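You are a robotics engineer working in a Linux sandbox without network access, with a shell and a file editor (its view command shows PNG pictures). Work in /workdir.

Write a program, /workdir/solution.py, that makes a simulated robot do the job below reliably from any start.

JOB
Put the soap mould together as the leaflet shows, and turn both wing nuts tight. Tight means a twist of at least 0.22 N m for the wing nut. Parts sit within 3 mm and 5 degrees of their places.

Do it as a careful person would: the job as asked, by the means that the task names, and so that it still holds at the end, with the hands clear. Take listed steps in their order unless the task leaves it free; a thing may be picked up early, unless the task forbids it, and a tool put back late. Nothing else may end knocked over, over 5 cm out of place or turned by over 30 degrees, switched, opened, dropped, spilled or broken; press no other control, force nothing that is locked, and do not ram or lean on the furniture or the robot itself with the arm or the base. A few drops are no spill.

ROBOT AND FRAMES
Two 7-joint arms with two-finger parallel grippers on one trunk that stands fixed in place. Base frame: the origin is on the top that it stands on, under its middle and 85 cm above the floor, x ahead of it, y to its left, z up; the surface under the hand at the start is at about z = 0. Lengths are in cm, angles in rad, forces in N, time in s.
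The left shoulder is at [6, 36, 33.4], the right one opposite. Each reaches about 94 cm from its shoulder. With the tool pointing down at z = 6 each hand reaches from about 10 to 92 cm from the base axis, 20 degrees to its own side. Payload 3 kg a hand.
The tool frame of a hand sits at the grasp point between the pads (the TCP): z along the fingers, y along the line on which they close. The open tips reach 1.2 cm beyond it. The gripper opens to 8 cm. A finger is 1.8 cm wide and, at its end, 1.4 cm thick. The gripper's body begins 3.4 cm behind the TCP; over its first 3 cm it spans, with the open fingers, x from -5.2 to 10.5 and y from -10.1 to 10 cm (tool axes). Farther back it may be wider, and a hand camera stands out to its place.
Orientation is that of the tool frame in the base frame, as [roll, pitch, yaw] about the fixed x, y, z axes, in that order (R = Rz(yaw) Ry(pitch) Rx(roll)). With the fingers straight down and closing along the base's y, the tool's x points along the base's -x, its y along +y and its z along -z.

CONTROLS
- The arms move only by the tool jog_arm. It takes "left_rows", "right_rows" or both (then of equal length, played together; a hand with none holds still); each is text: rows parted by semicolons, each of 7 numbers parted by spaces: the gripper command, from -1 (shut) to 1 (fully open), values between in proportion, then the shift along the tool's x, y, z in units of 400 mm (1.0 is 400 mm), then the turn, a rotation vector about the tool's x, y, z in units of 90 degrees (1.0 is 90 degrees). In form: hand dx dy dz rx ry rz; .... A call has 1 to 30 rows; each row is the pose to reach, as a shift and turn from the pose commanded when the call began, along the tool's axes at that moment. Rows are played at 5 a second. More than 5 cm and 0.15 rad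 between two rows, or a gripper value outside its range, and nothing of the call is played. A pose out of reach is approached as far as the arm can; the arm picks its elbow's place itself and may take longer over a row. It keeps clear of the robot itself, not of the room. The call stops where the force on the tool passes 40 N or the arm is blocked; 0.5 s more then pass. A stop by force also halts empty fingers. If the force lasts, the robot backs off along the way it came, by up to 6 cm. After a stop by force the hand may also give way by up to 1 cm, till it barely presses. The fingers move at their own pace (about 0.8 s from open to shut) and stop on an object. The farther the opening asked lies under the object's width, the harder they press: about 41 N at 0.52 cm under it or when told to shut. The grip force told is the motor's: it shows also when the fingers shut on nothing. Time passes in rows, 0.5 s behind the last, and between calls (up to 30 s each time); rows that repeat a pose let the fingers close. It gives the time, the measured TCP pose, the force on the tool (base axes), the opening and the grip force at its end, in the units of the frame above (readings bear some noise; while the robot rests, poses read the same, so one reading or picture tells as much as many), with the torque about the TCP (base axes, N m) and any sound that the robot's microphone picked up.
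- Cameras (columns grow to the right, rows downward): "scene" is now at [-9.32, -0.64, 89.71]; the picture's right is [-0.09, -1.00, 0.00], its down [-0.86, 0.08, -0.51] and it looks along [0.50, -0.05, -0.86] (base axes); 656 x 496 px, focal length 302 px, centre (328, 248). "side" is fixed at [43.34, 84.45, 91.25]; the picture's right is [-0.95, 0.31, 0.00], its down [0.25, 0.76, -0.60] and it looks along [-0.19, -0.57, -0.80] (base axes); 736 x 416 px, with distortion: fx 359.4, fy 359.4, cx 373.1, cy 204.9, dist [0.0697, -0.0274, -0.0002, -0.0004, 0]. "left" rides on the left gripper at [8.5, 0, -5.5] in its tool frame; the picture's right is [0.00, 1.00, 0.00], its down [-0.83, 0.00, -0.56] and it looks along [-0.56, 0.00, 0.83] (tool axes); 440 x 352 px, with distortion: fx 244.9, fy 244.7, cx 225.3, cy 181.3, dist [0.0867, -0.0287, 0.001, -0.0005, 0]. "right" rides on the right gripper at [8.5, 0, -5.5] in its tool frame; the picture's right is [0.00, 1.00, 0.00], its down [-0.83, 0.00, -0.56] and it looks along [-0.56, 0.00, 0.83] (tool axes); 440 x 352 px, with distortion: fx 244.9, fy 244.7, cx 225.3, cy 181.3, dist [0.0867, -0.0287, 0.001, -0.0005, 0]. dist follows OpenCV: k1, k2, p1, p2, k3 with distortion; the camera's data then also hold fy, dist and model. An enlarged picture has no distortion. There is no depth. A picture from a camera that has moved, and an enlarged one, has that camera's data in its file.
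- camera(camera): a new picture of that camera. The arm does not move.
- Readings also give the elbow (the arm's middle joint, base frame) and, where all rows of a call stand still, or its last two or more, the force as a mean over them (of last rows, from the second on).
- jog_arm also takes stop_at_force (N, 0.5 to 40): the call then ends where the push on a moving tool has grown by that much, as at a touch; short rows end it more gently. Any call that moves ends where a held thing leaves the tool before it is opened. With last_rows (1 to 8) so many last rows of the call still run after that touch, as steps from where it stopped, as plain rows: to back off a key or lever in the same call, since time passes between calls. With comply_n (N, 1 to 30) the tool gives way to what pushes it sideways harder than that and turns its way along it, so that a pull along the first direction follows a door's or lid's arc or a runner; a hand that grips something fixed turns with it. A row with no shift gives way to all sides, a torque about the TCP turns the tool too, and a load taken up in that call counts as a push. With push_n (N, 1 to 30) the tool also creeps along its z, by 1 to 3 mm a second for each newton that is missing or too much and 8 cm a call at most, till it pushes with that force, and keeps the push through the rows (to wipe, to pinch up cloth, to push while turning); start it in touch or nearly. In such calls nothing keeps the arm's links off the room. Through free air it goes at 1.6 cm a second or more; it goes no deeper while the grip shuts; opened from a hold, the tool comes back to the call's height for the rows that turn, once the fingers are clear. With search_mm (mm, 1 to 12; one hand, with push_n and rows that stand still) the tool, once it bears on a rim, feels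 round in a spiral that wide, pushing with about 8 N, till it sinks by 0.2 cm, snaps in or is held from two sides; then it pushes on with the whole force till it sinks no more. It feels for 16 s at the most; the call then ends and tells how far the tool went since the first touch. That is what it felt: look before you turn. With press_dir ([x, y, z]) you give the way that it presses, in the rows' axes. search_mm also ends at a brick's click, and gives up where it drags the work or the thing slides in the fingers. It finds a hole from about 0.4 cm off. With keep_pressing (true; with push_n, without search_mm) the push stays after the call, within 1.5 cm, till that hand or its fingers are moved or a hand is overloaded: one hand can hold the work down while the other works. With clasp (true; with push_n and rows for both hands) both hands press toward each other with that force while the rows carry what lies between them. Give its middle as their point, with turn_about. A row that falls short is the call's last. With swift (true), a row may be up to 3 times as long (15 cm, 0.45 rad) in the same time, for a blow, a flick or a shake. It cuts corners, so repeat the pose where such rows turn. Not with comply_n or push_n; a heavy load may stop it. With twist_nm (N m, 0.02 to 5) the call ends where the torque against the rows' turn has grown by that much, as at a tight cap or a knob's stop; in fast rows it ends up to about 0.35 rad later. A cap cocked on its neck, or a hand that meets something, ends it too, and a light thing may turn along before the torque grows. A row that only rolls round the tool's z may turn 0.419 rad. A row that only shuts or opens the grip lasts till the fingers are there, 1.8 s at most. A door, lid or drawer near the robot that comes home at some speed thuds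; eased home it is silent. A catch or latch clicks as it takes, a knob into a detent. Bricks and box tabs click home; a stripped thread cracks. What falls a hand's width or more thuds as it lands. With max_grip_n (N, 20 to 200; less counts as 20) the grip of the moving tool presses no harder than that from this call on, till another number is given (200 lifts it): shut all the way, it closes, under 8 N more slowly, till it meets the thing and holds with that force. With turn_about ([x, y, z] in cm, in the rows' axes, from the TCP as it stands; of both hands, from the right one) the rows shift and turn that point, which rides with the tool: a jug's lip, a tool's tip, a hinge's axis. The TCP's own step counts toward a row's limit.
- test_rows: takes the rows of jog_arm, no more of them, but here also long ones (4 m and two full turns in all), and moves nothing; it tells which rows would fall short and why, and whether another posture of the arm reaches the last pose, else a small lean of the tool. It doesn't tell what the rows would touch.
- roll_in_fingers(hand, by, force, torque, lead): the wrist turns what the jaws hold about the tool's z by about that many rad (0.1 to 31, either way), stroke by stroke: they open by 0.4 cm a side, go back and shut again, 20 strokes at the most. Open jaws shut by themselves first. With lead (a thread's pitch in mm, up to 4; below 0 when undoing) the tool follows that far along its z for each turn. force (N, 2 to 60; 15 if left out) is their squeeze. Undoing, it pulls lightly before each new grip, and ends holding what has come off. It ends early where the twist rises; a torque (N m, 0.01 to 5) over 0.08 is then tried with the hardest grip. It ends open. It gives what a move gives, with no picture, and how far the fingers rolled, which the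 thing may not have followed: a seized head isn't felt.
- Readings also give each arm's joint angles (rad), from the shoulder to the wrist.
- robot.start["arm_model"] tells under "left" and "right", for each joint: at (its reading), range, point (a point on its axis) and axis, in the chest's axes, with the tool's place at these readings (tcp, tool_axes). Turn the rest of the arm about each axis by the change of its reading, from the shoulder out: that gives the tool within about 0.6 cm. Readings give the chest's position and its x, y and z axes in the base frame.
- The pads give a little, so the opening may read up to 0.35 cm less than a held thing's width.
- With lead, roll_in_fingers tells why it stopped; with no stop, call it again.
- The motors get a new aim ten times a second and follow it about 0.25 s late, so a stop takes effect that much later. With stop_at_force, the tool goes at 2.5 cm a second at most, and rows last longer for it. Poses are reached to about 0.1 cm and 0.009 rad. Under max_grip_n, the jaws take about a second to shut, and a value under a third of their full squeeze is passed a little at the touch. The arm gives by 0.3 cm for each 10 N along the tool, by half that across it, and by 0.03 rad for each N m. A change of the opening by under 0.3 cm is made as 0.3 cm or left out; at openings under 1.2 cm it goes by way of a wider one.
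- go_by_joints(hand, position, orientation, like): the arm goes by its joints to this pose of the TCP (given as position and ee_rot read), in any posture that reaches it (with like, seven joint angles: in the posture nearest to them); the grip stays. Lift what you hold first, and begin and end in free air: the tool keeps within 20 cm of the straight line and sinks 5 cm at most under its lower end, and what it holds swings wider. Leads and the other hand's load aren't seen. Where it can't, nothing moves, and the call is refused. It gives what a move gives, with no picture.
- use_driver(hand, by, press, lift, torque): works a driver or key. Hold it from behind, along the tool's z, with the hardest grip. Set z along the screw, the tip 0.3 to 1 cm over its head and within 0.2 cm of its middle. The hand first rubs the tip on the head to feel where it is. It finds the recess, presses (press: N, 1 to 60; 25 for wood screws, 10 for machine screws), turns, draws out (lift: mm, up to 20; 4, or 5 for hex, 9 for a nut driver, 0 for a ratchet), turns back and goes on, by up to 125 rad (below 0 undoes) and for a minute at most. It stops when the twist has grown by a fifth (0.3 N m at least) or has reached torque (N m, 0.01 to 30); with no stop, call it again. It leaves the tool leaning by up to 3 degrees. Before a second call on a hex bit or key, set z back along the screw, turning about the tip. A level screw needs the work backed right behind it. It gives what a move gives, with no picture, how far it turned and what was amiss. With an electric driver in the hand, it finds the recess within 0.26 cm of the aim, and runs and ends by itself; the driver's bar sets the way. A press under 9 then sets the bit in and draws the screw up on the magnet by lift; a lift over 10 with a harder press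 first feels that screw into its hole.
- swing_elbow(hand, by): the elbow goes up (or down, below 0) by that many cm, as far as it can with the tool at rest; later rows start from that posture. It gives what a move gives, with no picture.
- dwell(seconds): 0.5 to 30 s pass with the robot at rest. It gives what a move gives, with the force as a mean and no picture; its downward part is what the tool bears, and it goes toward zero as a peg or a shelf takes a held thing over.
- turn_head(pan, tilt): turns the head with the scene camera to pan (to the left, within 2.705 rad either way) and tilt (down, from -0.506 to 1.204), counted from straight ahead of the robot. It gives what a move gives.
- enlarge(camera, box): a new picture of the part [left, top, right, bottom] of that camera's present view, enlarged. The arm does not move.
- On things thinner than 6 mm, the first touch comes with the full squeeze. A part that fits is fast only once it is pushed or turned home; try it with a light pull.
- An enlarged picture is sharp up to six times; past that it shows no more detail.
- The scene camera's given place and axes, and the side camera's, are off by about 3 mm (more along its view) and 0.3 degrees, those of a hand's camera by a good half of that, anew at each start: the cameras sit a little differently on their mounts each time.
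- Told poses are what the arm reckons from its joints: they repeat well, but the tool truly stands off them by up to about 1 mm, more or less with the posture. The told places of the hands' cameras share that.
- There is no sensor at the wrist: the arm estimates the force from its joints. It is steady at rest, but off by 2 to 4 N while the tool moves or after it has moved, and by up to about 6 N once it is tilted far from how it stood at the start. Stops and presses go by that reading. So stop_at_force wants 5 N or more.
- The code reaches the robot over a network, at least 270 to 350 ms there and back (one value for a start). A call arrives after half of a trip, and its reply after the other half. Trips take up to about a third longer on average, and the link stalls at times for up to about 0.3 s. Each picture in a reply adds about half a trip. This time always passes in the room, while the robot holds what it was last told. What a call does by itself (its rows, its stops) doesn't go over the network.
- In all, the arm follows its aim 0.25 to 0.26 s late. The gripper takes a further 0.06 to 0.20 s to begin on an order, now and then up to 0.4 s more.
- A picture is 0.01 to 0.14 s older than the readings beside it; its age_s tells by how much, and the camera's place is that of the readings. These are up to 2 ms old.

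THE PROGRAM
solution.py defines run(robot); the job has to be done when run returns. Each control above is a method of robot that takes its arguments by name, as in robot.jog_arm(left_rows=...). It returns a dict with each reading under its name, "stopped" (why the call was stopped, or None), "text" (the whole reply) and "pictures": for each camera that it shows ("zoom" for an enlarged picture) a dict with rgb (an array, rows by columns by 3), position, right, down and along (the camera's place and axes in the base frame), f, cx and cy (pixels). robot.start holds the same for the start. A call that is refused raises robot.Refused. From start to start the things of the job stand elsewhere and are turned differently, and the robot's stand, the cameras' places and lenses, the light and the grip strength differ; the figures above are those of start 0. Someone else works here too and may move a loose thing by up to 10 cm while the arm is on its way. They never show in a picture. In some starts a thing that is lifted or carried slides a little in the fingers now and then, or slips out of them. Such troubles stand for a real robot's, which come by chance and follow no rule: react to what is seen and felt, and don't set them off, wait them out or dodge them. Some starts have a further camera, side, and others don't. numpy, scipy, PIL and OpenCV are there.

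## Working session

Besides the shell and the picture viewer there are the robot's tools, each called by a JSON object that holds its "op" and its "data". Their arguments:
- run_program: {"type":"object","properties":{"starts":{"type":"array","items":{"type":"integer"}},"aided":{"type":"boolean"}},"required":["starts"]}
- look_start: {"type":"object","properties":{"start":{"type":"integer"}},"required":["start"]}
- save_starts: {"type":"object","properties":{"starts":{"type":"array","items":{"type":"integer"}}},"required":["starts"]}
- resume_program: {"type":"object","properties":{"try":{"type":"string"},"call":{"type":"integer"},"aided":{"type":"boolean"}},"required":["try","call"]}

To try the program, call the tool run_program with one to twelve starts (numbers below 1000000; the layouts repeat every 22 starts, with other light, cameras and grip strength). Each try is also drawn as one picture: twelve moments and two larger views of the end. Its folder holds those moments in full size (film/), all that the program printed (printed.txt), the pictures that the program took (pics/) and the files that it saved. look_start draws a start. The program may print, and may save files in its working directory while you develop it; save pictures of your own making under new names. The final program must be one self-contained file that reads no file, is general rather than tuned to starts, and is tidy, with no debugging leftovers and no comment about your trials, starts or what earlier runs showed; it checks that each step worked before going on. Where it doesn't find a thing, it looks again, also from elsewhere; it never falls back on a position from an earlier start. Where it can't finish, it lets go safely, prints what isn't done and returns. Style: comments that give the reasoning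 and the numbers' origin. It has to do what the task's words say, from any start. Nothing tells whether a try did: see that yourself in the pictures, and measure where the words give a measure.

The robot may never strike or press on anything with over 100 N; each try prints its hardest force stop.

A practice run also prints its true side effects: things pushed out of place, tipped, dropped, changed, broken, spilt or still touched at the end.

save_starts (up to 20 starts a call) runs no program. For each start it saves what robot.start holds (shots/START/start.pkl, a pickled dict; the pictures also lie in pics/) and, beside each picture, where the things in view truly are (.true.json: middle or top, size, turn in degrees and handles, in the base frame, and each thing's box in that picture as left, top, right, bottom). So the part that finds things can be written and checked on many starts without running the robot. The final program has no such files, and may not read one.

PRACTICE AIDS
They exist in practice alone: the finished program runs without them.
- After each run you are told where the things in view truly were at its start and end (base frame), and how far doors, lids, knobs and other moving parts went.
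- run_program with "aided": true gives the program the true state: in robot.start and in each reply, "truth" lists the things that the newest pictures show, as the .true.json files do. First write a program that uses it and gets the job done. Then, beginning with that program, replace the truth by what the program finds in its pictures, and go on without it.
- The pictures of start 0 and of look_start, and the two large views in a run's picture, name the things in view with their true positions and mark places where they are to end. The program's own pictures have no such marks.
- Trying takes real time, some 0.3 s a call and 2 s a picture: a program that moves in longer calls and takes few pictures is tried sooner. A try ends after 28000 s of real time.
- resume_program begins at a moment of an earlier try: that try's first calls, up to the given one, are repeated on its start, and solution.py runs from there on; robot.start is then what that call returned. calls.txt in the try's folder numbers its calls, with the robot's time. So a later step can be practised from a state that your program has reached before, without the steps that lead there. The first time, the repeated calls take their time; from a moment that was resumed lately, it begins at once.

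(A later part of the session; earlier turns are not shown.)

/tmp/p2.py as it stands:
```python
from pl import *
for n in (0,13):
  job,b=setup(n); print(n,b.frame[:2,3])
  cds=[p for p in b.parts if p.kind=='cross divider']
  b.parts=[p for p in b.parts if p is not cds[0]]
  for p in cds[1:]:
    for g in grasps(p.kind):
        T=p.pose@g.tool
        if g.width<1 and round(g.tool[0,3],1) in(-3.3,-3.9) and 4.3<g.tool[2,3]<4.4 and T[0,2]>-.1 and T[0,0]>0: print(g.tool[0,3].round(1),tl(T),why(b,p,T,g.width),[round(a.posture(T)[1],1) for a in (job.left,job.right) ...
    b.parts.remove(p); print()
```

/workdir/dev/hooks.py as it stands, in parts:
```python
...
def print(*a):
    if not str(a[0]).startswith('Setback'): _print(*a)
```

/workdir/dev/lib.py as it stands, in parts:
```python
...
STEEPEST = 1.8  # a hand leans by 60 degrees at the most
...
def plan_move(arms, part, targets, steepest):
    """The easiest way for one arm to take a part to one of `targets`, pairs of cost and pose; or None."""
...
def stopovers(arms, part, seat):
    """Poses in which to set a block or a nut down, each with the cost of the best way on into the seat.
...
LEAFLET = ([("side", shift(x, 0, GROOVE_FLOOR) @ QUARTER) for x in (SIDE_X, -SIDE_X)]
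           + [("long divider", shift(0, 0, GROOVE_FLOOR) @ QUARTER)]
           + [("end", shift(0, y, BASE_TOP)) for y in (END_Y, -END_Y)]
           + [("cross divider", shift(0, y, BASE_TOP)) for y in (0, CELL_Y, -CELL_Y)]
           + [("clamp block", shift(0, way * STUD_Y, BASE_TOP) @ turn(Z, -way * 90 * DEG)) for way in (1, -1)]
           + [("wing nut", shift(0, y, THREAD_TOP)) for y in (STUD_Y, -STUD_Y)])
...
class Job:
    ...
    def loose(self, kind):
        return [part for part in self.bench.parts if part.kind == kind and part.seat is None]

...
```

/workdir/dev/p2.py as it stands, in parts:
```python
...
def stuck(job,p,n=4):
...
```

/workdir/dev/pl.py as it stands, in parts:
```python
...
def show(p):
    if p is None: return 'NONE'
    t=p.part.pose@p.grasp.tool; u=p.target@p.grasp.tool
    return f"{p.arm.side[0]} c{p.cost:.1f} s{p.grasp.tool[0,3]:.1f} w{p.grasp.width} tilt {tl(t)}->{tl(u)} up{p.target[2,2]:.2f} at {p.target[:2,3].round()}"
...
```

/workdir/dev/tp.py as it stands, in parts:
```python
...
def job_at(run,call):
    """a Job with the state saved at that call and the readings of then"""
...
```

```bash
cd /workdir && P=. W=220 dev/lg 031_start1 350 358; P=. W=220 dev/lg 031_start1 497 512 | grep -v fit_pose;  P=. W=220 dev/lg 031_start5 330 340; cat dev/show.py; cat dev/src/25_bench*
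```

```text
 350 644.2 recognise nut [ 42.66 -17.88 1.75]
 350 644.2 recognise -> 0.68 [ 6.65 -15.17 1.59] r[ 88.9 16.5 -23.6] 1.3s
 350 644.2 fit_next STATE nut [ 0. 11.45 8.7 ]
 350 644.2 plan_detour -> NONE 45.1s
 350 644.2 plan_detour -> NONE 6.2s
 350 644.2 plan_drag -> NONE 0.3s
 350 644.2 plan_drag -> c-6.1 1.3s
 350 644.2 drag left nut c-6.1 at[-0.65 2.21 1.08] w0.00 tilt 0->0 from [ 6.65 -15.17 1.73] r[ 88.9 16.5 -23.6] to [ 8.16 -17.76 1.73] r[ 88.9 16.5 -23.6]
 351 676.3 . jog l [ 46.45 -23.56 11.34] F [ 1.7 1.1 -1.3] M [-0.06 0.23 -0.06] w 0.0 
 352 683.7 . go_ l [ 42.93 -17.89 9.05] F [1.2 0.4 0.2] M [-0.01 0.07 0.07] w 0.0 
 353 683.7 fit_pose -> nut 0.68 [ 6.7 -15.27 1.72] r[ 88.9 16.4 -23.7] moved [ 0.08 0.02 0.08 0.04 -0.14 0.13] 0.0s
 354 685.7 . jog l [ 43. -17.97 5.99] F [ 0.2 0.5 -1. ] M [-0.09 -0.1 0.09] w 0.0 
 355 687.6 . jog l [ 42.99 -17.98 4.11] F [ 2. 1.3 -1.5] M [-0.19 0.24 0.06] w 0.0 {'stop_at_force': 8} 
 356 689.9 . jog l [ 42.87 -18.04 3.64] F [-0.3 0.7 0.9] M [-0.07 0.01 0.12] w 0.0 {'stop_at_force': 8} 
 357 691.6 . jog l [ 43.22 -18.47 3.64] F [1.3 0.7 1.7] M [-0.08 0.19 0.05] w 0.99 {'push_n': 7, 'press_dir': [-0.0, 0.0, 1.0]} stopped in row 5 (left hand): the force on the tool passed its limit at 40 N (the readings 
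 358 693.2 . jog l [ 43.28 -18.47 8.66] F [ 1.1 0.6 -1.3] M [-0.02 0.11 -0.12] w 0.0 
 497 1051.3 recognise nut [34.33 14.53 0.46]
 497 1051.3 recognise -> 0.70 [-2.38 16.77 1.55] r[ 88.7 16.2 -10.9] 1.2s
 497 1051.3 plan_detour -> NONE 6.1s
 497 1051.3 plan_detour -> NONE 6.2s
 497 1051.3 plan_drag -> NONE 0.2s
 497 1051.3 plan_drag -> c-7.0 1.2s
 497 1051.3 drag right nut c-7.0 at[-0.69 2.16 0.78] w0.00 tilt 15->15 from [-2.38 16.77 1.73] r[ 88.7 16.2 -10.9] to [-3.89 19.37 1.73] r[ 88.7 16.2 -10.9]
 498 1069.2 . go_ l [29.96 -0.01 30.09] F [ 1.1 1.9 -0.2] M [-0.17 0.08 -0.12] w 1.31 
 499 1071.7 . go_ l [31.66 37.75 36.79] F [ 0.6 0.1 -1.1] M [ 0.07 -0.14 -0.04] w 1.31 
 500 1074.1 . go_ l [33.36 75.45 43.47] F [ 1.8 0.5 -1.4] M [ 0.02 0.04 -0.09] w 1.31 
 501 1076.1 . jog r [ 33.37 -75.36 43.44] F [ 1.4 -0.8 1.1] M [0.06 0.26 0.05] w 0.0 
 502 1078.5 . go_ r [ 33.67 -45.47 35.31] F [ 1.7 -1. 1.8] M [0.26 0.15 0.05] w 0.0 
 503 1080.6 . go_ r [ 33.9 -15.57 27.12] F [3.1 0.6 1.9] M [0.05 0.51 0.02] w 0.0 
 504 1083.1 . go_ r [34.22 14.34 18.96] F [ 2.8 -1.5 1.5] M [0.2 0.28 0. ] w 0.0 
 505 1084.5 . go_ r [34.18 14.35 9.05] F [ 1. -0.8 2.4] M [ 0.11 -0.02 -0.03] w 0.0 
 507 1086.5 . jog r [34.25 14.32 5.99] F [0.8 1.2 2.7] M [-0.13 0.1 0.05] w 0.0 
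 508 1088.3 . jog r [34.36 14.33 4.08] F [ 1.4 -0.2 2.5] M [0.04 0.1 0.01] w 0.0 {'stop_at_force': 8} 
 509 1090.8 . jog r [34.37 14.43 3.78] F [ 4. -0.2 8.6] M [0.13 0.36 0.01] w 0.0 {'stop_at_force': 8} 
 510 1093.4 . jog r [32.71 16.95 3.35] F [ 3.4 -1.7 1.6] M [0.27 0.41 0.13] w 0.0 {'push_n': 7, 'press_dir': [-0.26, 0.0, 0.97]} 
 511 1095.0 . jog r [32.67 16.97 8.37] F [2.1 1.3 0.9] M [-0.03 0.37 0.08] w 0.0 
 512 1096.5 . go_ r [32.77 16.34 12.36] F [1.5 0.1 0.1] M [ 0.02 0.25 -0.05] w 0.0 
 330 679.5 . jog r [ 33.25 -75.4 43.46] F [-0.2 -1.9 -0.2] M [ 0.34 -0.01 -0.02] w 0.0 
 331 682.3 . go_ r [ 30.42 -12.99 20.98] F [-0.7 -1.1 1. ] M [0.25 0.01 0. ] w 0.0 
 332 685.1 . go_ r [29.01 18.27 9.67] F [-0.4 -1. -0.3] M [ 0.15 -0.06 0.01] w 0.0 
 333 685.1 fit_pose -> nut 0.80 [-8.24 19.28 2.6 ] r[124.6 -14. 130. ] moved [-0.13 0.01 -0.05 -0.06 -0.1 -0.03] 0.0s
 334 687.2 . jog r [29.1 18.1 6.77] F [-0.8 -0.2 -1.7] M [ 0.19 -0.03 -0.07] w 0.0 
 335 689.2 . jog r [29.11 18.1 4.83] F [-0.3 1.8 -1.5] M [-0.04 -0.02 0.04] w 0.0 {'stop_at_force': 8} 
 336 691.5 . jog r [29.09 18.12 4.22] F [-0.8 1.6 -0.8] M [-0.06 -0.04 -0.01] w 0.0 {'stop_at_force': 8} 
 337 693.3 . jog r [29.75 18.15 3.66] F [-0.3 0.7 0.8] M [-0.03 0.02 0.07] w 0.0 {'push_n': 7, 'press_dir': [-0.01, 0.0, 1.0]} stopped in row 5 (right hand): the force on the tool passed its limit at 40 N (the reading 
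 338 695.0 . jog r [29.76 18.23 8.71] F [ 0.3 -1.1 -2. ] M [ 0.26 0.12 -0.09] w 0.0 
 339 696.3 . go_ r [29.73 17.87 12.19] F [ 0.1 -0.4 -1.5] M [0.21 0.03 0.02] w 0.0 
from tp import *
calls=list(map(int,sys.argv[2:])); ims={}
for f in fits(sys.argv[1]):
    if f.n in calls:
        a,r=f.a,f.r
        if f.name=='fit_pose': ps,items=a[2],[(a[0],r[0],a[4] if len(a)>4 else f.k.get('hiders',()))]
        elif f.name=='verify': ps,items=a[2],[(SHAPES[a[0]],r[0],a[3])]
        elif f.name=='recognise': ps,items=a[1],[(SHAPES[a[0]],r[0],a[3].hiders())]
        else: ps,items=[a[1]],[(SHAPES[a[0]],w,()) for w,s in r[:3]]
        for i,p in enumerate(ps): ims.setdefault((f.n,i),(p,[]))[1].extend(items)
K=float(os.environ.get('K',1.5))
grid([overlay(p,items,K) for p,items in ims.values()],int(os.environ.get('N',2)))
# ----------------------------------------------------------------------------
# What takes up room
# ----------------------------------------------------------------------------

# In the frame of the mould: the board that the base is cleated to, and the bars of its two racks.
BOARD = box((-16.7, 9.8), (-30.2, 27.8), (0, BOARD_TOP))
FIXTURE = np.array(
    [BOARD, box((-9.1, 9.1), (-9.2, 9.2), (0, 2.3)), box((-4.8, 4.8), (-14.5, 14.5), (0, 2.3))]
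    + [box((x - 0.7, x + 0.7), (16.2, 27.2), (0, 2.4)) for x in (-9.95, 3.05)]
    + [box((x - 0.7, x + 0.7), (-29.8, -15.2), (0, 2.4)) for x in (-4.6, 1.7)])
# The slots of the racks, where the boards are kept standing.
SLOTS = [(kind, shift(x, y, 1.2)) for x, slots in (
    (-3.42, [("side", 17.73), ("long divider", 21.66), ("side", 25.58)]),
    (-1.44, [("end", -16.89), ("end", -20.19), ("cross divider", -23.11), ("cross divider", -25.81),
             ("cross divider", -28.52)])) for kind, y in slots]
# What stands round the board, each with about 0.5 cm to spare.
SURROUNDINGS = np.array([
    box((-4.8, 7.5), (-47, -35.6), (0, 17.1)), box((-3.1, 5.7), (-47, -36.6), (0, 21.7)),   # flaker, its crank and its drawer
    box((-12.5, -4), (-45, -39.4), (0, 16)), box((-7, -4), (-45, -37.5), (0, 5.5)),
    box((0.5, 40), (28, 75), (0, 7)), box((4, 40), (28, 75), (0, 14)),  # leaflet, leaning back
    box((7.5, 40), (28, 75), (0, 20)), box((10.5, 40), (28, 75), (0, 32)),
    box((10.9, 22), (13, 22), (0, 24.5)), box((18.5, 40), (-8, 28), (0, 26.5)),  # spray bottles
    box((11.8, 16.5), (-22, -10), (0, 5.6)),  # batteries
    box((19, 40), (-47, 28), (0, 8)), box((-25, 1), (38, 75), (0, 8)),  # trays and other small things
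    box((30, 40), (-90, 90), (0, 70))])  # wall
# In the robot's frame: the table, and the mast of the head.
STAND = np.array([box((-20, 80), (-100, 100), (-9, 0)),
                  box((-6, 5.8), (-5.8, 5.8), (0, 5)), box((-16, 4), (-4.5, 4.5), (0, 100))])
OPEN_AIR = np.array([30.0, 0, 30])  # between the arms and over the board: room to turn the hand

# The hand in the tool's frame: body, cable box, camera and its stalk, wrist.
CAMERA = pose((8.5, 0, -5.5), unit(np.array([(0, 1, 0), (-0.83, 0, -0.56), (-0.56, 0, 0.83)])).T)
HAND = [box((-2.3, 2.3), (-10.3, 10.3), (-11, -3.3)), box((-5.5, -2), (-2.1, 2.1), (-8.3, -4)),
        CAMERA @ box((-2.2, 2.2), (-1.75, 1.75), (-2.5, 0.4)), box((2, 8), (-1.5, 1.5), (-10.5, -6.5)),
        box((-3, 3), (-9.5, 9.5), (-17, -11)), box((-5, 5), (-5, 5), (-29, -11))]
# A finger, from its pad outward. Behind the pad its back slopes out by 0.75 cm for each cm.
FINGER = np.array([box((-0.9, 0.9), (0, 1.4), (-2, 1.2)), box((-1.1, 1.1), (0, 2.7), (-3.3, -2)),
                   pose((0, 1.3, -1.2), [(1, 0, 0), (0, 0.7, -0.6), (0, 0, 0.8)])])


def hand_boxes(opening):
    """The six boxes of the fingers, then those of the rest of the hand."""
    finger = shift(y=opening / 2) @ FINGER
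    return np.concatenate([finger, turn(Z, np.pi) @ finger, HAND])


@functools.cache
def assembly(seats):
    """The base with boards in their seats as one shape. Each seat is a kind and six numbers."""
    return Shape(BASE.prisms + [carry(from_step(np.array(seat)), each) for kind, *seat in seats
                                for each in SHAPES[kind].prisms], 0.6)


class Part:
    """One part of the kit and where it was last known to be."""

    def __init__(self, kind, where):
        self.kind, self.shape, self.pose = kind, SHAPES[kind], where
        self.is_board = self.shape.size > 10
        self.visited = []  # the poses it has been taken from
        self.seat = None  # its place in the mould, once it is there
        self.tight = False

    @property
    def boxes(self):
        return self.pose @ self.shape.boxes

    @property
    def middle(self):
        return carry(self.pose, self.shape.middle)


class Bench:
    """The mould's frame and the parts found so far."""

    def __init__(self):
        self.frame = None
        self.parts = []
        self.stand = STAND

    def boxes(self, without=()):
        if self.frame is None:
            # Until the base is found, keep above everything that could stand on the table.
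            return np.concatenate([self.stand, [box((10, 80), (-75, 75), (0, 27))]])
        return np.concatenate([self.stand, self.frame @ np.concatenate([FIXTURE, SURROUNDINGS, BASE.boxes])]
                              + [part.boxes for part in self.parts if part not in without])

    def hiders(self, without=()):
        return [(BASE, self.frame)] + [(part.shape, part.pose) for part in self.parts if part not in without]

    def seated(self):
        return [part for part in self.parts if part.seat is not None]

    def floor(self, points):
        """Height of the board or the table at some points."""
        inside = np.abs(carry(np.linalg.inv(self.frame @ BOARD), points)[..., :2]).max(-1) < 1
        return np.where(inside, BOARD_TOP, 0.0)
```

```bash
cd /workdir && K=1.2 N=2 dev/py dev/show.py 031_start1 497 539 && python -c "
from PIL import Image; print(Image.open('/tmp/a.png').size)"
```

```text
(1062, 424)
```

View /tmp/a.png

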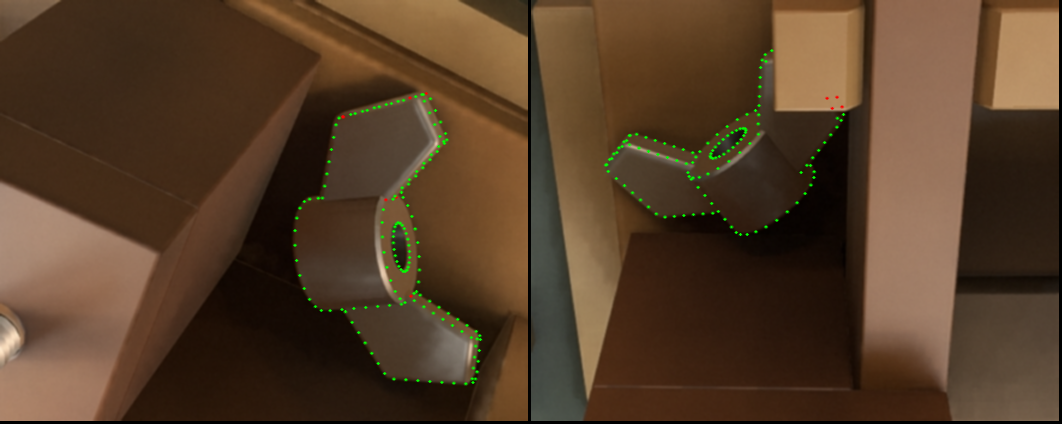

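```bash
cd /workdir && ls runs/031_start1/film | head -20; ls runs/031_start1/pics | awk -F_ '$1>=494 && $1<=545' | tr '\n' ' '; cat dev/tile.py | head -30
```

```text
00_0s.png
01_90s.png
02_189s.png
03_459s.png
04_852s.png
05_1189s.png
06_1633s.png
07_2243s.png
08_2906s.png
09_3573s.png
10_4172s.png
11_4853s.png
499_zoom.json 499_zoom.png 502_zoom.json 502_zoom.png 505_zoom.json 505_zoom.png 506_zoom.json 506_zoom.png 507_zoom.json 507_zoom.png 508_zoom.json 508_zoom.png 511_zoom.json 511_zoom.png 513_zoom.json 513_zoom.png 521_zoom.json 521_zoom.png 528_zoom.json 528_zoom.png 530_zoom.json 530_zoom.png 533_zoom.json 533_zoom.png 541_zoom.json 541_zoom.png 543_zoom.json 543_zoom.png import sys,cv2,numpy as np
# tile.py out ncols [rot180] files...
out=sys.argv[1]; n=int(sys.argv[2]); fs=sys.argv[3:]
rot=False
if fs[0]=='rot': rot=True; fs=fs[1:]
sc=1
if fs[0].startswith('s='): sc=float(fs[0][2:]); fs=fs[1:]
ims=[cv2.imread(f) for f in fs]
if rot: ims=[i[::-1,::-1] for i in ims]
if sc!=1: ims=[cv2.resize(i,None,fx=sc,fy=sc,interpolation=cv2.INTER_AREA if sc<1 else cv2.INTER_CUBIC) for i in ims]
H=max(i.shape[0] for i in ims); W=max(i.shape[1] for i in ims)
while len(ims)%n: ims.append(np.zeros((H,W,3),np.uint8))
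ims=[cv2.copyMakeBorder(i,0,H-i.shape[0],0,W-i.shape[1],0) for i in ims]
cv2.imwrite(out,np.vstack([np.hstack(ims[k:k+n]) for k in range(0,len(ims),n)]))
```

```bash
cd /workdir && python dev/tile.py /tmp/a.png 3 s=0.8 runs/031_start1/pics/{499,502,507,508,513,521}_zoom.png
```

```text
(no output)
```

View /tmp/a.png

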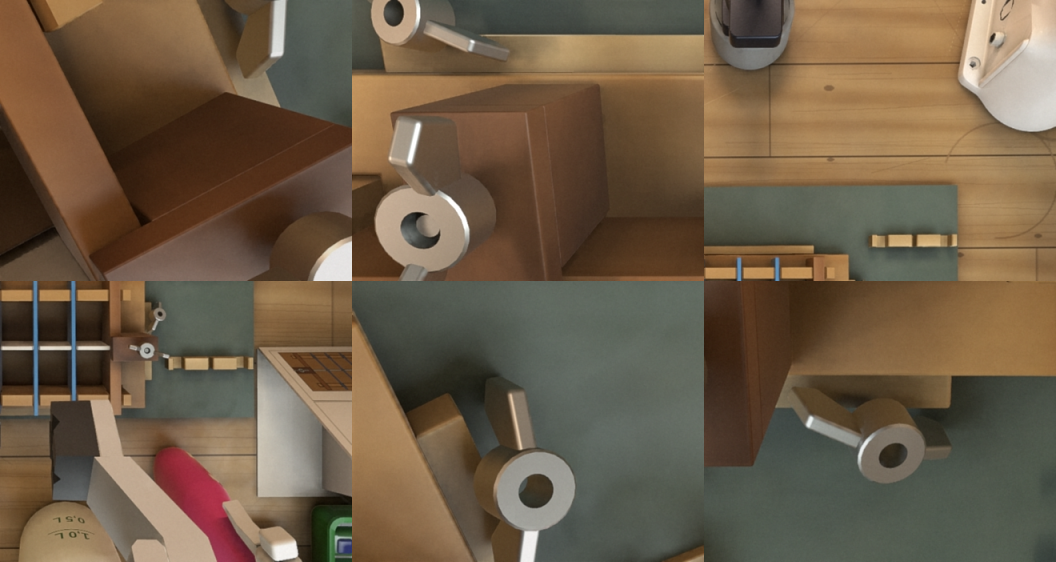

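```bash
cd /workdir && cat dev/tp.py | head -60; cat dev/pl.py; cat dev/p2.py; cat dev/p1.py
```

```text
from ds import *
def tape(run):
    d=pickle.load(open(glob.glob(f'/workdir/runs/{run}*/tape.pkl')[0],'rb'))
    for name,k,r in d['tape'][1:]:
        if isinstance(r,dict):
            for p in (r.get('pictures') or {}).values(): p['rgb']=cv2.imdecode(p['rgb'],1)
    return d
class Refused(Exception): pass
class End(BaseException): pass
class Replay:
    Refused=Refused
    def __init__(s,d): s.t=d['tape']; s.start=s.t[0][2]; s.i=0
    def __getattr__(s,name):
        def call(**k):
            s.i+=1
            if s.i>=len(s.t) or s.t[s.i][0]!=name: raise End(f'{s.i} {name} {k}')
            r=s.t[s.i][2]
            if isinstance(r,str): raise Refused(r)
            return r
        return call
def job_at(run,call):
    """a Job with the state saved at that call and the readings of then"""
    d=tape(run); job=Job(Replay(d)); s=pickle.loads(d['states'][call]); n=d['resume'][0] if d['resume'] else 0
    for i,(name,k,r) in enumerate(d['tape'][1:]):
        if n>=call: break
        if isinstance(r,dict):
            n+=1; job.left.robot.i=i+1
            if name not in('enlarge','camera','test_rows'): job.left.readings.update(r)
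    job.bench.frame=s['frame']
    for q in s['parts']:
        p=Part(q['kind'],q['pose']); p.__dict__.update(q); job.bench.parts.append(p)
    for a in job.arms: a.__dict__.update(s['arms'][a.side])
    return job
import os,lib
def fits(run):
    """[(call,name,args,kwargs,result,truth)] with today's classes"""
    d=pickle.load(open(glob.glob(f'/workdir/runs/{run}*/tape.pkl')[0],'rb')); cache={}
    def back(x):
        if isinstance(x,dict):
            if 'PIC' in x:
                p=Picture.__new__(Picture); p.__dict__.update(x['v']); p.fingers=[(CUBE,f) for f in p.fingers]
                if x['PIC'] not in cache: cache[x['PIC']]=cv2.imdecode(d['pics'][x['PIC']],1).astype(np.float32)
                p.rgb=cache[x['PIC']]; return p
            if 'SHAPE' in x: n=x['SHAPE']; return assembly(n) if isinstance(n,tuple) else SHAPES.get(n) or getattr(lib,n)
            if 'BENCH' in x:
                b=Bench(); b.frame,b.stand,ps=x['BENCH']
                for q in ps: p=Part(q['kind'],q['pose']); p.__dict__.update(q); b.parts.append(p)
                return b
        return [back(y) for y in x] if isinstance(x,list) else x
    class F:
        def __init__(s,f): s.n,s.name,s.f,s.truth=f[0],f[1],f,f[5]
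        a=property(lambda s: back(s.f[2])); k=property(lambda s:{n:back(v) for n,v in s.f[3].items()}); r=property(lambda s: back(s.f[4]))
    return [F(f) for f in d['fits']]
def overlay(p,items,k=1.5):
    k=k if p.size[0]<500 else k/2
    im=cv2.resize(bgr(p),None,fx=k,fy=k,interpolation=cv2.INTER_CUBIC)
    for j,(shape,where,h) in enumerate(items):
        pts,ac=p.edges_of(shape,where,h); s=edge_support(shape,where,p,h)
        for (u,v),g in zip((p.project(carry(where,pts))+.5)*k-.5,s):
            cv2.circle(im,(int(round(u*16)),int(round(v*16))),14,[(0,255,0),(255,255,0)][j%2] if g>.2 else (0,0,255),-1,cv2.LINE_AA,4)
from ds import *
import mock0,os
def setup(n):
    f=f'/workdir/dev/cache_{n}.pkl'
    if not os.path.exists(f):
        d=cal(n); job=Job(mock0.Mock(n)); b=job.bench; b.frame=d['frame']; b.parts=bench_of(d).parts
        groups={}
        for t,s,p in d['pics']:
            if t[0]=='part': groups.setdefault((t[1],tuple(t[2])),[]).append(p)
        for (kind,m),ps in groups.items():
            w,q=recognise(kind,ps,np.array(m),b); w[2,3]+=(b.floor(carry(w,SHAPES[kind].corners))-carry(w,SHAPES[kind].corners)[:,2]).max(); b.parts.append(Part(kind,w))
        for k,t in d['parts']:
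            if k=='clamp block' and not any(np.linalg.norm(p.middle-t['centre'])<1.5 for p in b.parts): b.parts.append(Part(k,guess_of(k,t)))
        pickle.dump((b.frame,[(p.kind,p.pose) for p in b.parts]),open(f,'wb'))
    job=Job(mock0.Mock(n)); job.bench.frame,ps=pickle.load(open(f,'rb')); job.bench.parts=[Part(*p) for p in ps]
    for p in job.bench.parts:
        if p.kind=='wing nut' and abs(p.pose[2,2])<.2 and abs(p.pose[2,0])<.05:
            p.pose=p.pose@turn(Z,NUT_ROLL*int(os.environ.get('R',1))); c=carry(p.pose,p.shape.corners); p.pose[2,3]+=(job.bench.floor(c)-c[:,2]).max()
    return job,job.bench
tl=lambda T: round(np.arctan2(T[2,0],-T[2,2])/DEG)
def why(b,part,T,w):
    ob=b.boxes((part,)); out=[]
    c=np.min([[clearance(ob[:,None],h[None]) for h in lifted(T,z)@hand_boxes(opening_for(w))] for z in(0,1.5,3,5)],0)
    for nm,cc,o in(('f',c[:6],0),('b',c[6:],6)):
        i,j=np.unravel_index(cc.argmin(),cc.shape); out.append(f"{nm}{i+o}:{cc.min():.2f}@{(ob[j][:3,3]-b.frame[:3,3]).round().astype(int).tolist()}")
    return ' '.join(out)
def show(p):
    if p is None: return 'NONE'
    t=p.part.pose@p.grasp.tool; u=p.target@p.grasp.tool
    return f"{p.arm.side[0]} c{p.cost:.1f} s{p.grasp.tool[0,3]:.1f} w{p.grasp.width} tilt {tl(t)}->{tl(u)} up{p.target[2,2]:.2f} at {p.target[:2,3].round()}"
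def advance(job,upto):
    """seat the first `upto` steps without planning"""
    b=job.bench
    for kind,seat in LEAFLET[:upto]:
        p=max(job.loose(kind),key=lambda p:p.middle[1]); p.pose,p.seat=b.frame@seat,seat
def diag(job,part,targets,n=30):
    b=job.bench; ways=ways_to_hold(b,part,part.pose); print(' ways',len(ways)); out=[]
    for c,g in sorted(ways,key=lambda w:w[0])[:n]:
        T=part.pose@g.tool
        rs=[(len(a.chain.postures(T)),round(float(a.posture(lifted(T,6),None,T)[1]),1)) for a in (job.left,job.right)]
        s=f"  c{c:.1f} at{g.tool[:3,3]} w{g.width} tilt{tl(T)} yaw{yaw_of(T)/DEG:.0f} LR{rs}"
        for e,t in targets[:4]:
            U=t@g.tool; cr=crowding(b.boxes((part,)),[U],[g.width])[0]
            s+=' | '+(why(b,part,U,g.width) if cr==np.inf else f"{U[:2,3].round()} "+str([(len(a.chain.postures(U)),round(float(a.posture(lifted(U,8),None,U)[1]),1)) for a in (job.left,job.right)]))
        print(s)
import json
def scene(n,sign=1,R=1):
    """bench from the truth of shots/n; lying nuts' axis sign is a guess"""
    T={}
    for f in sorted(glob.glob(f'/workdir/shots/{n}/pics/*.true.json')):
        for t in json.load(open(f))['things']: T[(t['name'],tuple(t['centre']))]=t
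    cd=max([t['centre'] for t in T.values() if t['name']=='cross divider'],key=lambda c:c[1])
    job=Job(mock0.Mock(n)); b=job.bench; b.frame=shift(cd[0]+1.45,cd[1]+23.07)
    b.parts=[Part(k,b.frame@s) for k,s in SLOTS]
    for t in T.values():
        k=t['name']
        if k in('wing nut','clamp block'):
            tilt=t.get('tilt',0); w=pose(t['centre'])@turn(Z,t['yaw']*DEG)@turn(X,sign*tilt*DEG)
            if k=='wing nut' and abs(tilt-90)<4: w=w@turn(Z,R*NUT_ROLL)
            w=w@pose(-SHAPES[k].middle); c=carry(w,SHAPES[k].corners); w[2,3]+=(b.floor(c)-c[:,2]).max()
            b.parts.append(Part(k,w))
    return job,b
from pl import *
def stuck(job,p,n=4):
    b=job.bench; print(' ',p.kind,p.middle,(p.middle-b.frame[:3,3])[:2],'X',p.pose[:3,0],'Z',p.pose[:3,2]); ways=ways_to_hold(b,p,p.pose)
    ok=[(c,g,[round(float(a.approach(p.pose@g.tool)[1]),1) for a in(job.left,job.right)]) for c,g in ways]
    print('   ways',len(ways),'reach',[(g.width,tl(p.pose@g.tool),round(c,1),r) for c,g,r in ok if min(r)<99][:12],'unreach',sorted({(g.width,tl(p.pose@g.tool)) for c,g,r in ok if min(r)>99}))
    for w in {g.width for g in grasps(p.kind)}:
        gs=[g for g in grasps(p.kind) if g.width==w and slant(g.tool,p.pose)<1.5]
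        if not gs: continue
        H=np.array([p.pose@g.tool@hand_boxes(opening_for(w)) for g in gs]); ob=b.boxes((p,))
        f=clearance(H[:,:6],ob)-.04; bd=clearance(H[:,6:],ob)-.3
        for k in np.argsort(-np.minimum(f,bd))[:2]: print('    ',w,tl(p.pose@gs[k].tool),gs[k].tool[:3,3],why(b,p,p.pose@gs[k].tool,w))
if __name__=='__main__':
  for n,k in((1,10),(5,10),(9,10),(12,10),(15,10),(16,10),(3,9),(7,9),(6,9),(18,4)):
    job,b=setup(n); advance(job,k); print('==',n)
    for p in job.loose(LEAFLET[k][0]):
        stuck(job,p)
from pl import *
def step(job,kind,seat):
    b=job.bench; parts=job.loose(kind)
    p=cheapest(plan_fit(job.arms,q,seat) for q in parts)
    if p and (p.cost<9 or parts[0].is_board): return 'fit',p
    if parts[0].is_board:
        for q in parts:
            h=plan_handover(job.arms,q,seat)
            if h: print('     give',show(h[0])); return 'hand',h[1]
    else:
        d=cheapest([p]+[plan_detour(job.arms,q,seat) for q in parts])
        if d: return 'fit' if d is p else 'via',d
    return 'NONE',None
def settled_(part,where):
    if where[2, 2] < 0.8: return where
    return shift(*where[:2, 3], carry(where, part.shape.corners)[:, 2].min()) @ turn(Z, yaw_of(where))
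if __name__=='__main__':
  for n in sys.argv[1:]:
    job,b=scene(abs(int(n)),-1 if n[0]=='-' else 1,int(os.environ.get('R',1))); advance(job,8)
    print('==',n)
    for kind,seat in LEAFLET[8:]:
      for _ in range(5):
        if not job.loose(kind): break
        t0=time.time(); how,p=step(job,kind,seat)
        if how!='fit' or p.cost>6 or kind=='wing nut': print('  ',kind[:5],how,show(p),round(time.time()-t0),flush=True)
        if p is None:
            q=job.loose(kind)[0]; q.pose,q.seat=b.frame@seat,seat; break
        p.part.visited.append(p.part.pose); p.part.pose=p.target if how!='via' else settled(p.part,p.target)
        if how!='via': p.part.seat=seat; break
```

```bash
cd /workdir && cat dev/src/50_arm*
```

```text
# ----------------------------------------------------------------------------
# Moving an arm
# ----------------------------------------------------------------------------

# The first joint stays turned a little inward, so that the shoulder's bulges point away from the bench.
PARKED = np.array([0.3, -0.65, -1.0, 2.1, -0.55, 1.4, -0.8])


class Setback(Exception):
    """A step did not work out; the job goes on from a fresh look."""


class Arm:
    """One arm, its gripper and its camera."""

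    def __init__(self, robot, side, readings, bench):
        self.robot, self.side, self.readings, self.bench = robot, side, readings, bench
        self.chain = Chain(robot.start, side)
        self.other = None
        # The pose it is making for, and those at which something went wrong, with how much that tells against them.
        self.errand, self.mishaps = None, []
        # Rows count from the commanded pose, which no reading gives.
        self.aim = self.pose
        self.opening = float(np.clip(self.width, 0, 8))
        # The part in the fingers, how it was taken, and its pose in the tool's frame.
        self.held, self.grasp, self.hold = None, None, None
        # How the camera truly sits against where it is said to be, and how it sees the base's wood.
        self.mount, self.wood = np.eye(4), None
        x, y, _ = self.chain.shoulder
        # Its foot and column, with the 1.5 cm that the robot keeps clear of itself.
        self.column = np.array([box((x - 17, x), (y - 10, y + 10), (0, 10)), *post(x, y, 9.3, 10), *post(x, y, 8.3, 42)])
        bench.stand = np.concatenate([bench.stand, self.column])
        self.parked = np.concatenate([self.chain.limbs(PARKED, 1.5)[0], self.chain.forward(PARKED)[0] @ hand_boxes(8)])

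    def read(self, name):
        return np.array(self.readings[f"{self.side}_{name}"], float)

    @property
    def pose(self):
        return pose(self.read("position"), Rotation.from_euler("xyz", self.read("ee_rot")).as_matrix())

    @property
    def joints(self):
        return self.read("joint angles")

    @property
    def roll(self):
        """How far the last joint has turned the hand about its fingers, from the middle of its range."""
        return (self.joints[6] - self.chain.mid[6]) * np.sign(self.chain.axes[6] @ self.chain.tool[:3, 2])

    @property
    def width(self):
        return float(self.read("gripper_width"))

    # Room

    def boxes(self):
        """The hand and what it holds, in the tool's frame."""
        hand = hand_boxes(self.width)
        return np.concatenate([hand, self.hold @ self.held.shape.boxes]) if self.held else hand

    def obstacles(self):
        """What the hand has to keep off. The other arm counts as it stands now."""
        other = self.other
        return np.concatenate([self.bench.boxes((self.held, other.held)),
                               other.chain.limbs(other.joints, 1.5)[0], other.pose @ other.boxes()])

    def forearm_room(self, joints):
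        """The gap between the forearm and the bench's things, or the other arm's column."""
        fixed = self.bench.boxes((self.held, self.other.held))
        not_own = ~(fixed[:, None] == self.column).all((2, 3)).any(1)
        return clearance(self.chain.limbs(joints)[:, 4:], fixed[not_own])

    def above(self, tool, least):
        """A pose at least so far above this one, and little more, at which the hand is in free air."""
        poses = np.array([lifted(tool, height) for height in least + np.arange(12)])
        room = clearance(poses[:, None] @ self.boxes(), self.obstacles())
        return poses[(np.minimum(room, 1.5) - 0.08 * np.arange(12)).argmax()]

    def posture(self, target, near=None, below=None):
        """The best joint angles for a pose and what they cost, or (None, inf).

        With `below`, the arm has to get from there to that second pose as well.
        """
        joints = self.chain.postures(target)
        if not len(joints):
            return None, np.inf

        def strain(joints):
            room = self.forearm_room(joints)
            return np.where(room > 0.2, self.chain.strain(joints) + 0.5 * np.maximum(0, 2 - room), np.inf)

        cost = strain(joints)
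        if below is not None:
            lower, arrived = self.chain.solve(below, joints, hold_third=True)
            arrived &= (self.chain.room(lower) > 0.12) & (np.abs(lower - joints).max(1) < 1)
            cost = np.where(arrived, np.maximum(cost, strain(lower)), np.inf)
        if near is not None:
            cost += 0.1 * np.abs(joints - near).sum(1)
        return (joints[cost.argmin()], cost.min()) if cost.min() < np.inf else (None, np.inf)

    def approach(self, goal, near=None):
        """The same for coming down to a pose past the other arm. Where that went wrong before, it costs more."""
        room = clearance(np.array([lifted(goal, height) @ HAND for height in (0, 4, 8)]), self.other.parked).min()
        joints, cost = self.posture(lifted(goal, 7), near, goal) if room > 0.5 else (None, np.inf)
        return joints, cost + max(0, 2 - room) + sum(
            weight for failed, weight in self.mishaps if np.less(gap(failed, goal), (4, 0.4)).all())

    # Straight moves

    def play(self, poses, **options):
        """One call of jog_arm through these tool poses; returns why it stopped, if it did."""
        steps = [step_of(inv(self.aim) @ row) / np.repeat([40, np.pi / 2], 3) for row in poses]
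        rows = "; ".join(" ".join(f"{n:.5f}" for n in (self.opening / 4 - 1, *step)) for step in steps)
        reply = self.robot.jog_arm(**{f"{self.side}_rows": rows}, **options)
        self.readings.update(reply)
        distance, angle = gap(poses[-1], self.pose)
        if reply["stopped"] or "push_n" in options or distance > 0.6 or angle > 0.1:
            way = poses[-1][:3, 3] - self.aim[:3, 3]
            if "row's line" in str(reply["stopped"]) and np.linalg.norm(way) > 0.05:
                share = (self.pose[:3, 3] - self.aim[:3, 3]) @ way / (way @ way)
                self.aim = between(self.aim, poses[-1], share)
            else:
                self.aim = self.pose
            if not reply["stopped"] and "push_n" not in options:
                return "the arm fell short"
        else:
            self.aim = poses[-1]
        return reply["stopped"]

    def line(self, target, stride=3.0, **options):
        """Straight to a pose. A row may be 5 cm and 0.15 rad long."""
        start = self.aim
        distance, angle = gap(start, target)
        count = int(max(1, np.ceil(distance / stride), np.ceil(angle / 0.12)))
        poses = [between(start, target, (k + 1) / count) for k in range(count)] + [target]
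        for first in range(0, len(poses), 30):
            stopped = self.play(poses[first:first + 30], **options)
            if stopped:
                return stopped
        return None

    def grip(self, opening):
        self.opening = float(np.clip(opening, 0, 8))
        self.play([self.aim] * 2)

    # Moves by the joints

    def route(self, target, joints, refused=()):
        """Stops on a clear way to a posture, or None. Between stops the joints turn evenly.

        `refused` lists the legs, as pairs of postures, that the robot would not go.
        """
        boxes, obstacles = self.boxes(), self.obstacles()
        shares = np.linspace(0, 1, 25)[:, None]
        # 1.5 cm of room all the way, unless the way begins or ends nearer to something.
        least = min(1.5, clearance(np.array([self.pose, target])[:, None] @ boxes, obstacles).min() - 0.3)
        least_forearm = min(1.5, self.forearm_room(np.array([self.joints, joints])).min() - 0.2)

        Stop = collections.namedtuple("Stop", "tool joints")
        verdicts = {}

        def clear(a, b):
            key = np.r_[a.joints, b.joints].tobytes()
            if key not in verdicts:
                path = a.joints + shares * (b.joints - a.joints)
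                tools = self.chain.forward(path)[0]
                places = tools[:, :3, 3]
                # The robot itself refuses a way that sinks by 5 cm or strays by 20.
                verdicts[key] = (
                    min(places[0, 2], places[-1, 2]) - places[:, 2].min() < 4
                    and np.linalg.norm(places - places[0] - shares * (places[-1] - places[0]), axis=1).max() < 18
                    and all(np.abs(np.subtract(leg, (a.joints, b.joints))).max() > 0.15 for leg in refused)
                    and clearance(tools[:, None] @ boxes, obstacles, 2).min() > least
                    and self.forearm_room(path).min() > least_forearm)
            return verdicts[key]

        def stop_at(position, like):
            """The tool turned as it is in a posture, but at another place."""
            moved = pose(position, self.chain.forward(like)[0][0, :3, :3])
            (found,), (arrived,) = self.chain.solve(moved, like)
            return [Stop(moved, found)] * bool(arrived and np.abs(found - like).max() < 1.2 and self.chain.room(found) > 0.1)

        def way_on(way, move, like):
            return [way + [stop] for stop in stop_at(way[-1].tool[:3, 3] + move, like) if clear(way[-1], stop)]

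        def plain_ways(end):
            """Ways out of an end that don't turn the hand: upward, or toward the open middle."""
            inward = OPEN_AIR - end.tool[:3, 3]
            moves = [4 * Z, 10 * Z, 22 * Z, 0.4 * inward, inward] + [10 * unit(inward * mask) for mask in (X, Y, X + Y)]
            return [way for move in moves if np.linalg.norm(move) > 3 for way in way_on([end], move, end.joints)]

        def random_ways(ways, far_end):
            """Out of a tight corner: a step any way from any stop, turning a little toward the far end."""
            return [new for way in chance.choices(ways, k=16) for new in way_on(
                way, 0.2 * (OPEN_AIR - way[-1].tool[:3, 3]) + [chance.gauss(0, 5) for _ in range(3)],
                way[-1].joints + chance.random() ** 2 * (far_end.joints - way[-1].joints) / 2)]

        def length(way):
            return sum(6 + gap(a.tool, b.tool)[0] for a, b in zip(way, way[1:]))

        start, goal, chance = Stop(self.pose, self.joints), Stop(target, joints), random.Random(len(refused))
        exits, entries, tried = [[start]], [[goal]], set()
        for attempt in range(12):
            # Joints swing the hand in an arc; more legs hold it nearer to the straight line.
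            links = sorted((a + b + 8 * legs, k, m, legs) for (k, a), (m, b), legs in itertools.product(
                enumerate(map(length, exits)), enumerate(map(length, entries)), (1, 2, 3) if attempt else (1,))
                if (k, m, legs) not in tried)
            for _, k, m, legs in links[:250] if attempt < 2 else chance.sample(links, min(len(links), 60)):
                tried.add((k, m, legs))
                first, last = exits[k][-1], entries[m][-1]
                middle = [stop for share in np.arange(1, legs) / legs for stop in stop_at(
                    (first.tool + share * (last.tool - first.tool))[:3, 3], first.joints + share * (last.joints - first.joints))]
                if all(clear(a, b) for a, b in zip([first] + middle, middle + [last])):
                    return exits[k][1:] + middle + entries[m][::-1]
            exits += random_ways(exits, goal) if attempt else plain_ways(start)
            entries += random_ways(entries, start) if attempt else plain_ways(goal)
        return None

    def travel(self, target, joints=None):
        """Through free air to a pose."""
        if joints is None:
            joints = self.posture(target, self.joints)[0]
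        refused = []
        while joints is not None and len(refused) < 6 and (stops := self.route(target, joints, refused)):
            for stop, like in stops:
                try:
                    reply = self.robot.go_by_joints(
                        hand=self.side, position=stop[:3, 3].tolist(), like=like.tolist(),
                        orientation=Rotation.from_matrix(stop[:3, :3]).as_euler("xyz").tolist())
                except self.robot.Refused:
                    refused.append((self.joints, like))
                    break
                self.readings.update(reply)
                self.aim = stop
                if reply["stopped"] or gap(stop, self.pose)[0] > 1:
                    self.aim = self.pose
                    raise Setback(f"the {self.side} arm was stopped on its way: {reply['stopped']}")
            else:
                return
        raise Setback(f"the {self.side} arm has no clear way")

    def hover(self, goal, height):
        """Through free air to some height over a pose, in a posture that can go down to it."""
        target, self.errand = self.above(goal, height), goal
        joints, _ = self.posture(target, self.joints, goal)
        if joints is None:
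            raise Setback(f"the {self.side} arm does not reach there")
        self.travel(target, joints)

    def park(self):
        """Out to its own side, high over the table and out of the other arm's way."""
        if np.abs(self.joints - PARKED).max() > 0.1:
            self.travel(self.chain.forward(PARKED)[0][0], PARKED)
```

```bash
cd /workdir && cat > dev/q1.py <<'E'
from tp import *
from p2 import *
job=job_at('031_start1/',527); b=job.bench
for p in job.loose('wing nut'):
    stuck(job,p)
    t0=time.time(); st=stopovers(job.arms,p,LEAFLET[10][1]); print(len(st),sorted(round(c,1) for c,_ in st)[:10],time.time()-t0)
    print(show(plan_move(job.arms,p,st,STEEPEST)))
print([(a.side,[(m[0][:3,3].round(),m[1]) for m in a.mishaps]) for a in job.arms])
E
sed -i "s#glob.glob(f'/workdir/runs/{run}\*/tape.pkl')\[0\]#f'/workdir/runs/{run}/tape.pkl'#" dev/tp.py; grep -c "runs/{run}/tape" dev/tp.py; sed -i "s#031_start1/#031_start1#" dev/q1.py; dev/py dev/q1.py
```

```text
2
  wing nut [44.69  8.76  1.75] [ 7.94 10.52] X [-0.25  0.18 -0.95] Z [0.03 0.98 0.18]
   ways 0 reach [] unreach []
7756 [np.float64(2.2), np.float64(2.2), np.float64(2.2), np.float64(2.2), np.float64(2.2), np.float64(2.2), np.float64(2.2), np.float64(2.2), np.float64(2.2), np.float64(2.2)] 38.70863175392151
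NONE
  wing nut [33.59 13.96  1.7 ] [-3.16 15.72] X [ 0.96 -0.17  0.24] Z [-0.17 -0.99 -0.01]
   ways 0 reach [] unreach []
     1.46 -4 [0.25 1.43 0.73] f3:-0.40@[0, 0, 1] b6:-0.87@[0, 9, 5]
     1.46 4 [0.25 1.43 0.73] f0:-0.40@[0, 0, 1] b6:-0.87@[0, 9, 5]
     4.1 -29 [0.   0.96 2.06] f3:-0.63@[-3, -1, 0] b6:0.10@[-10, 22, 1]
     4.1 29 [0.   0.96 2.06] f0:-0.63@[-3, -1, 0] b6:0.10@[-10, 22, 1]
     4.05 9 [0.12 0.41 1.05] f3:-0.52@[0, 0, 1] b6:-0.07@[0, 11, 5]
     4.05 -9 [0.12 0.41 1.05] f0:-0.52@[0, 0, 1] b6:-0.07@[0, 11, 5]
7756 [np.float64(2.2), np.float64(2.2), np.float64(2.2), np.float64(2.2), np.float64(2.2), np.float64(2.2), np.float64(2.2), np.float64(2.2), np.float64(2.2), np.float64(2.2)] 5.88338041305542
NONE
[('right', []), ('left', [])]
```

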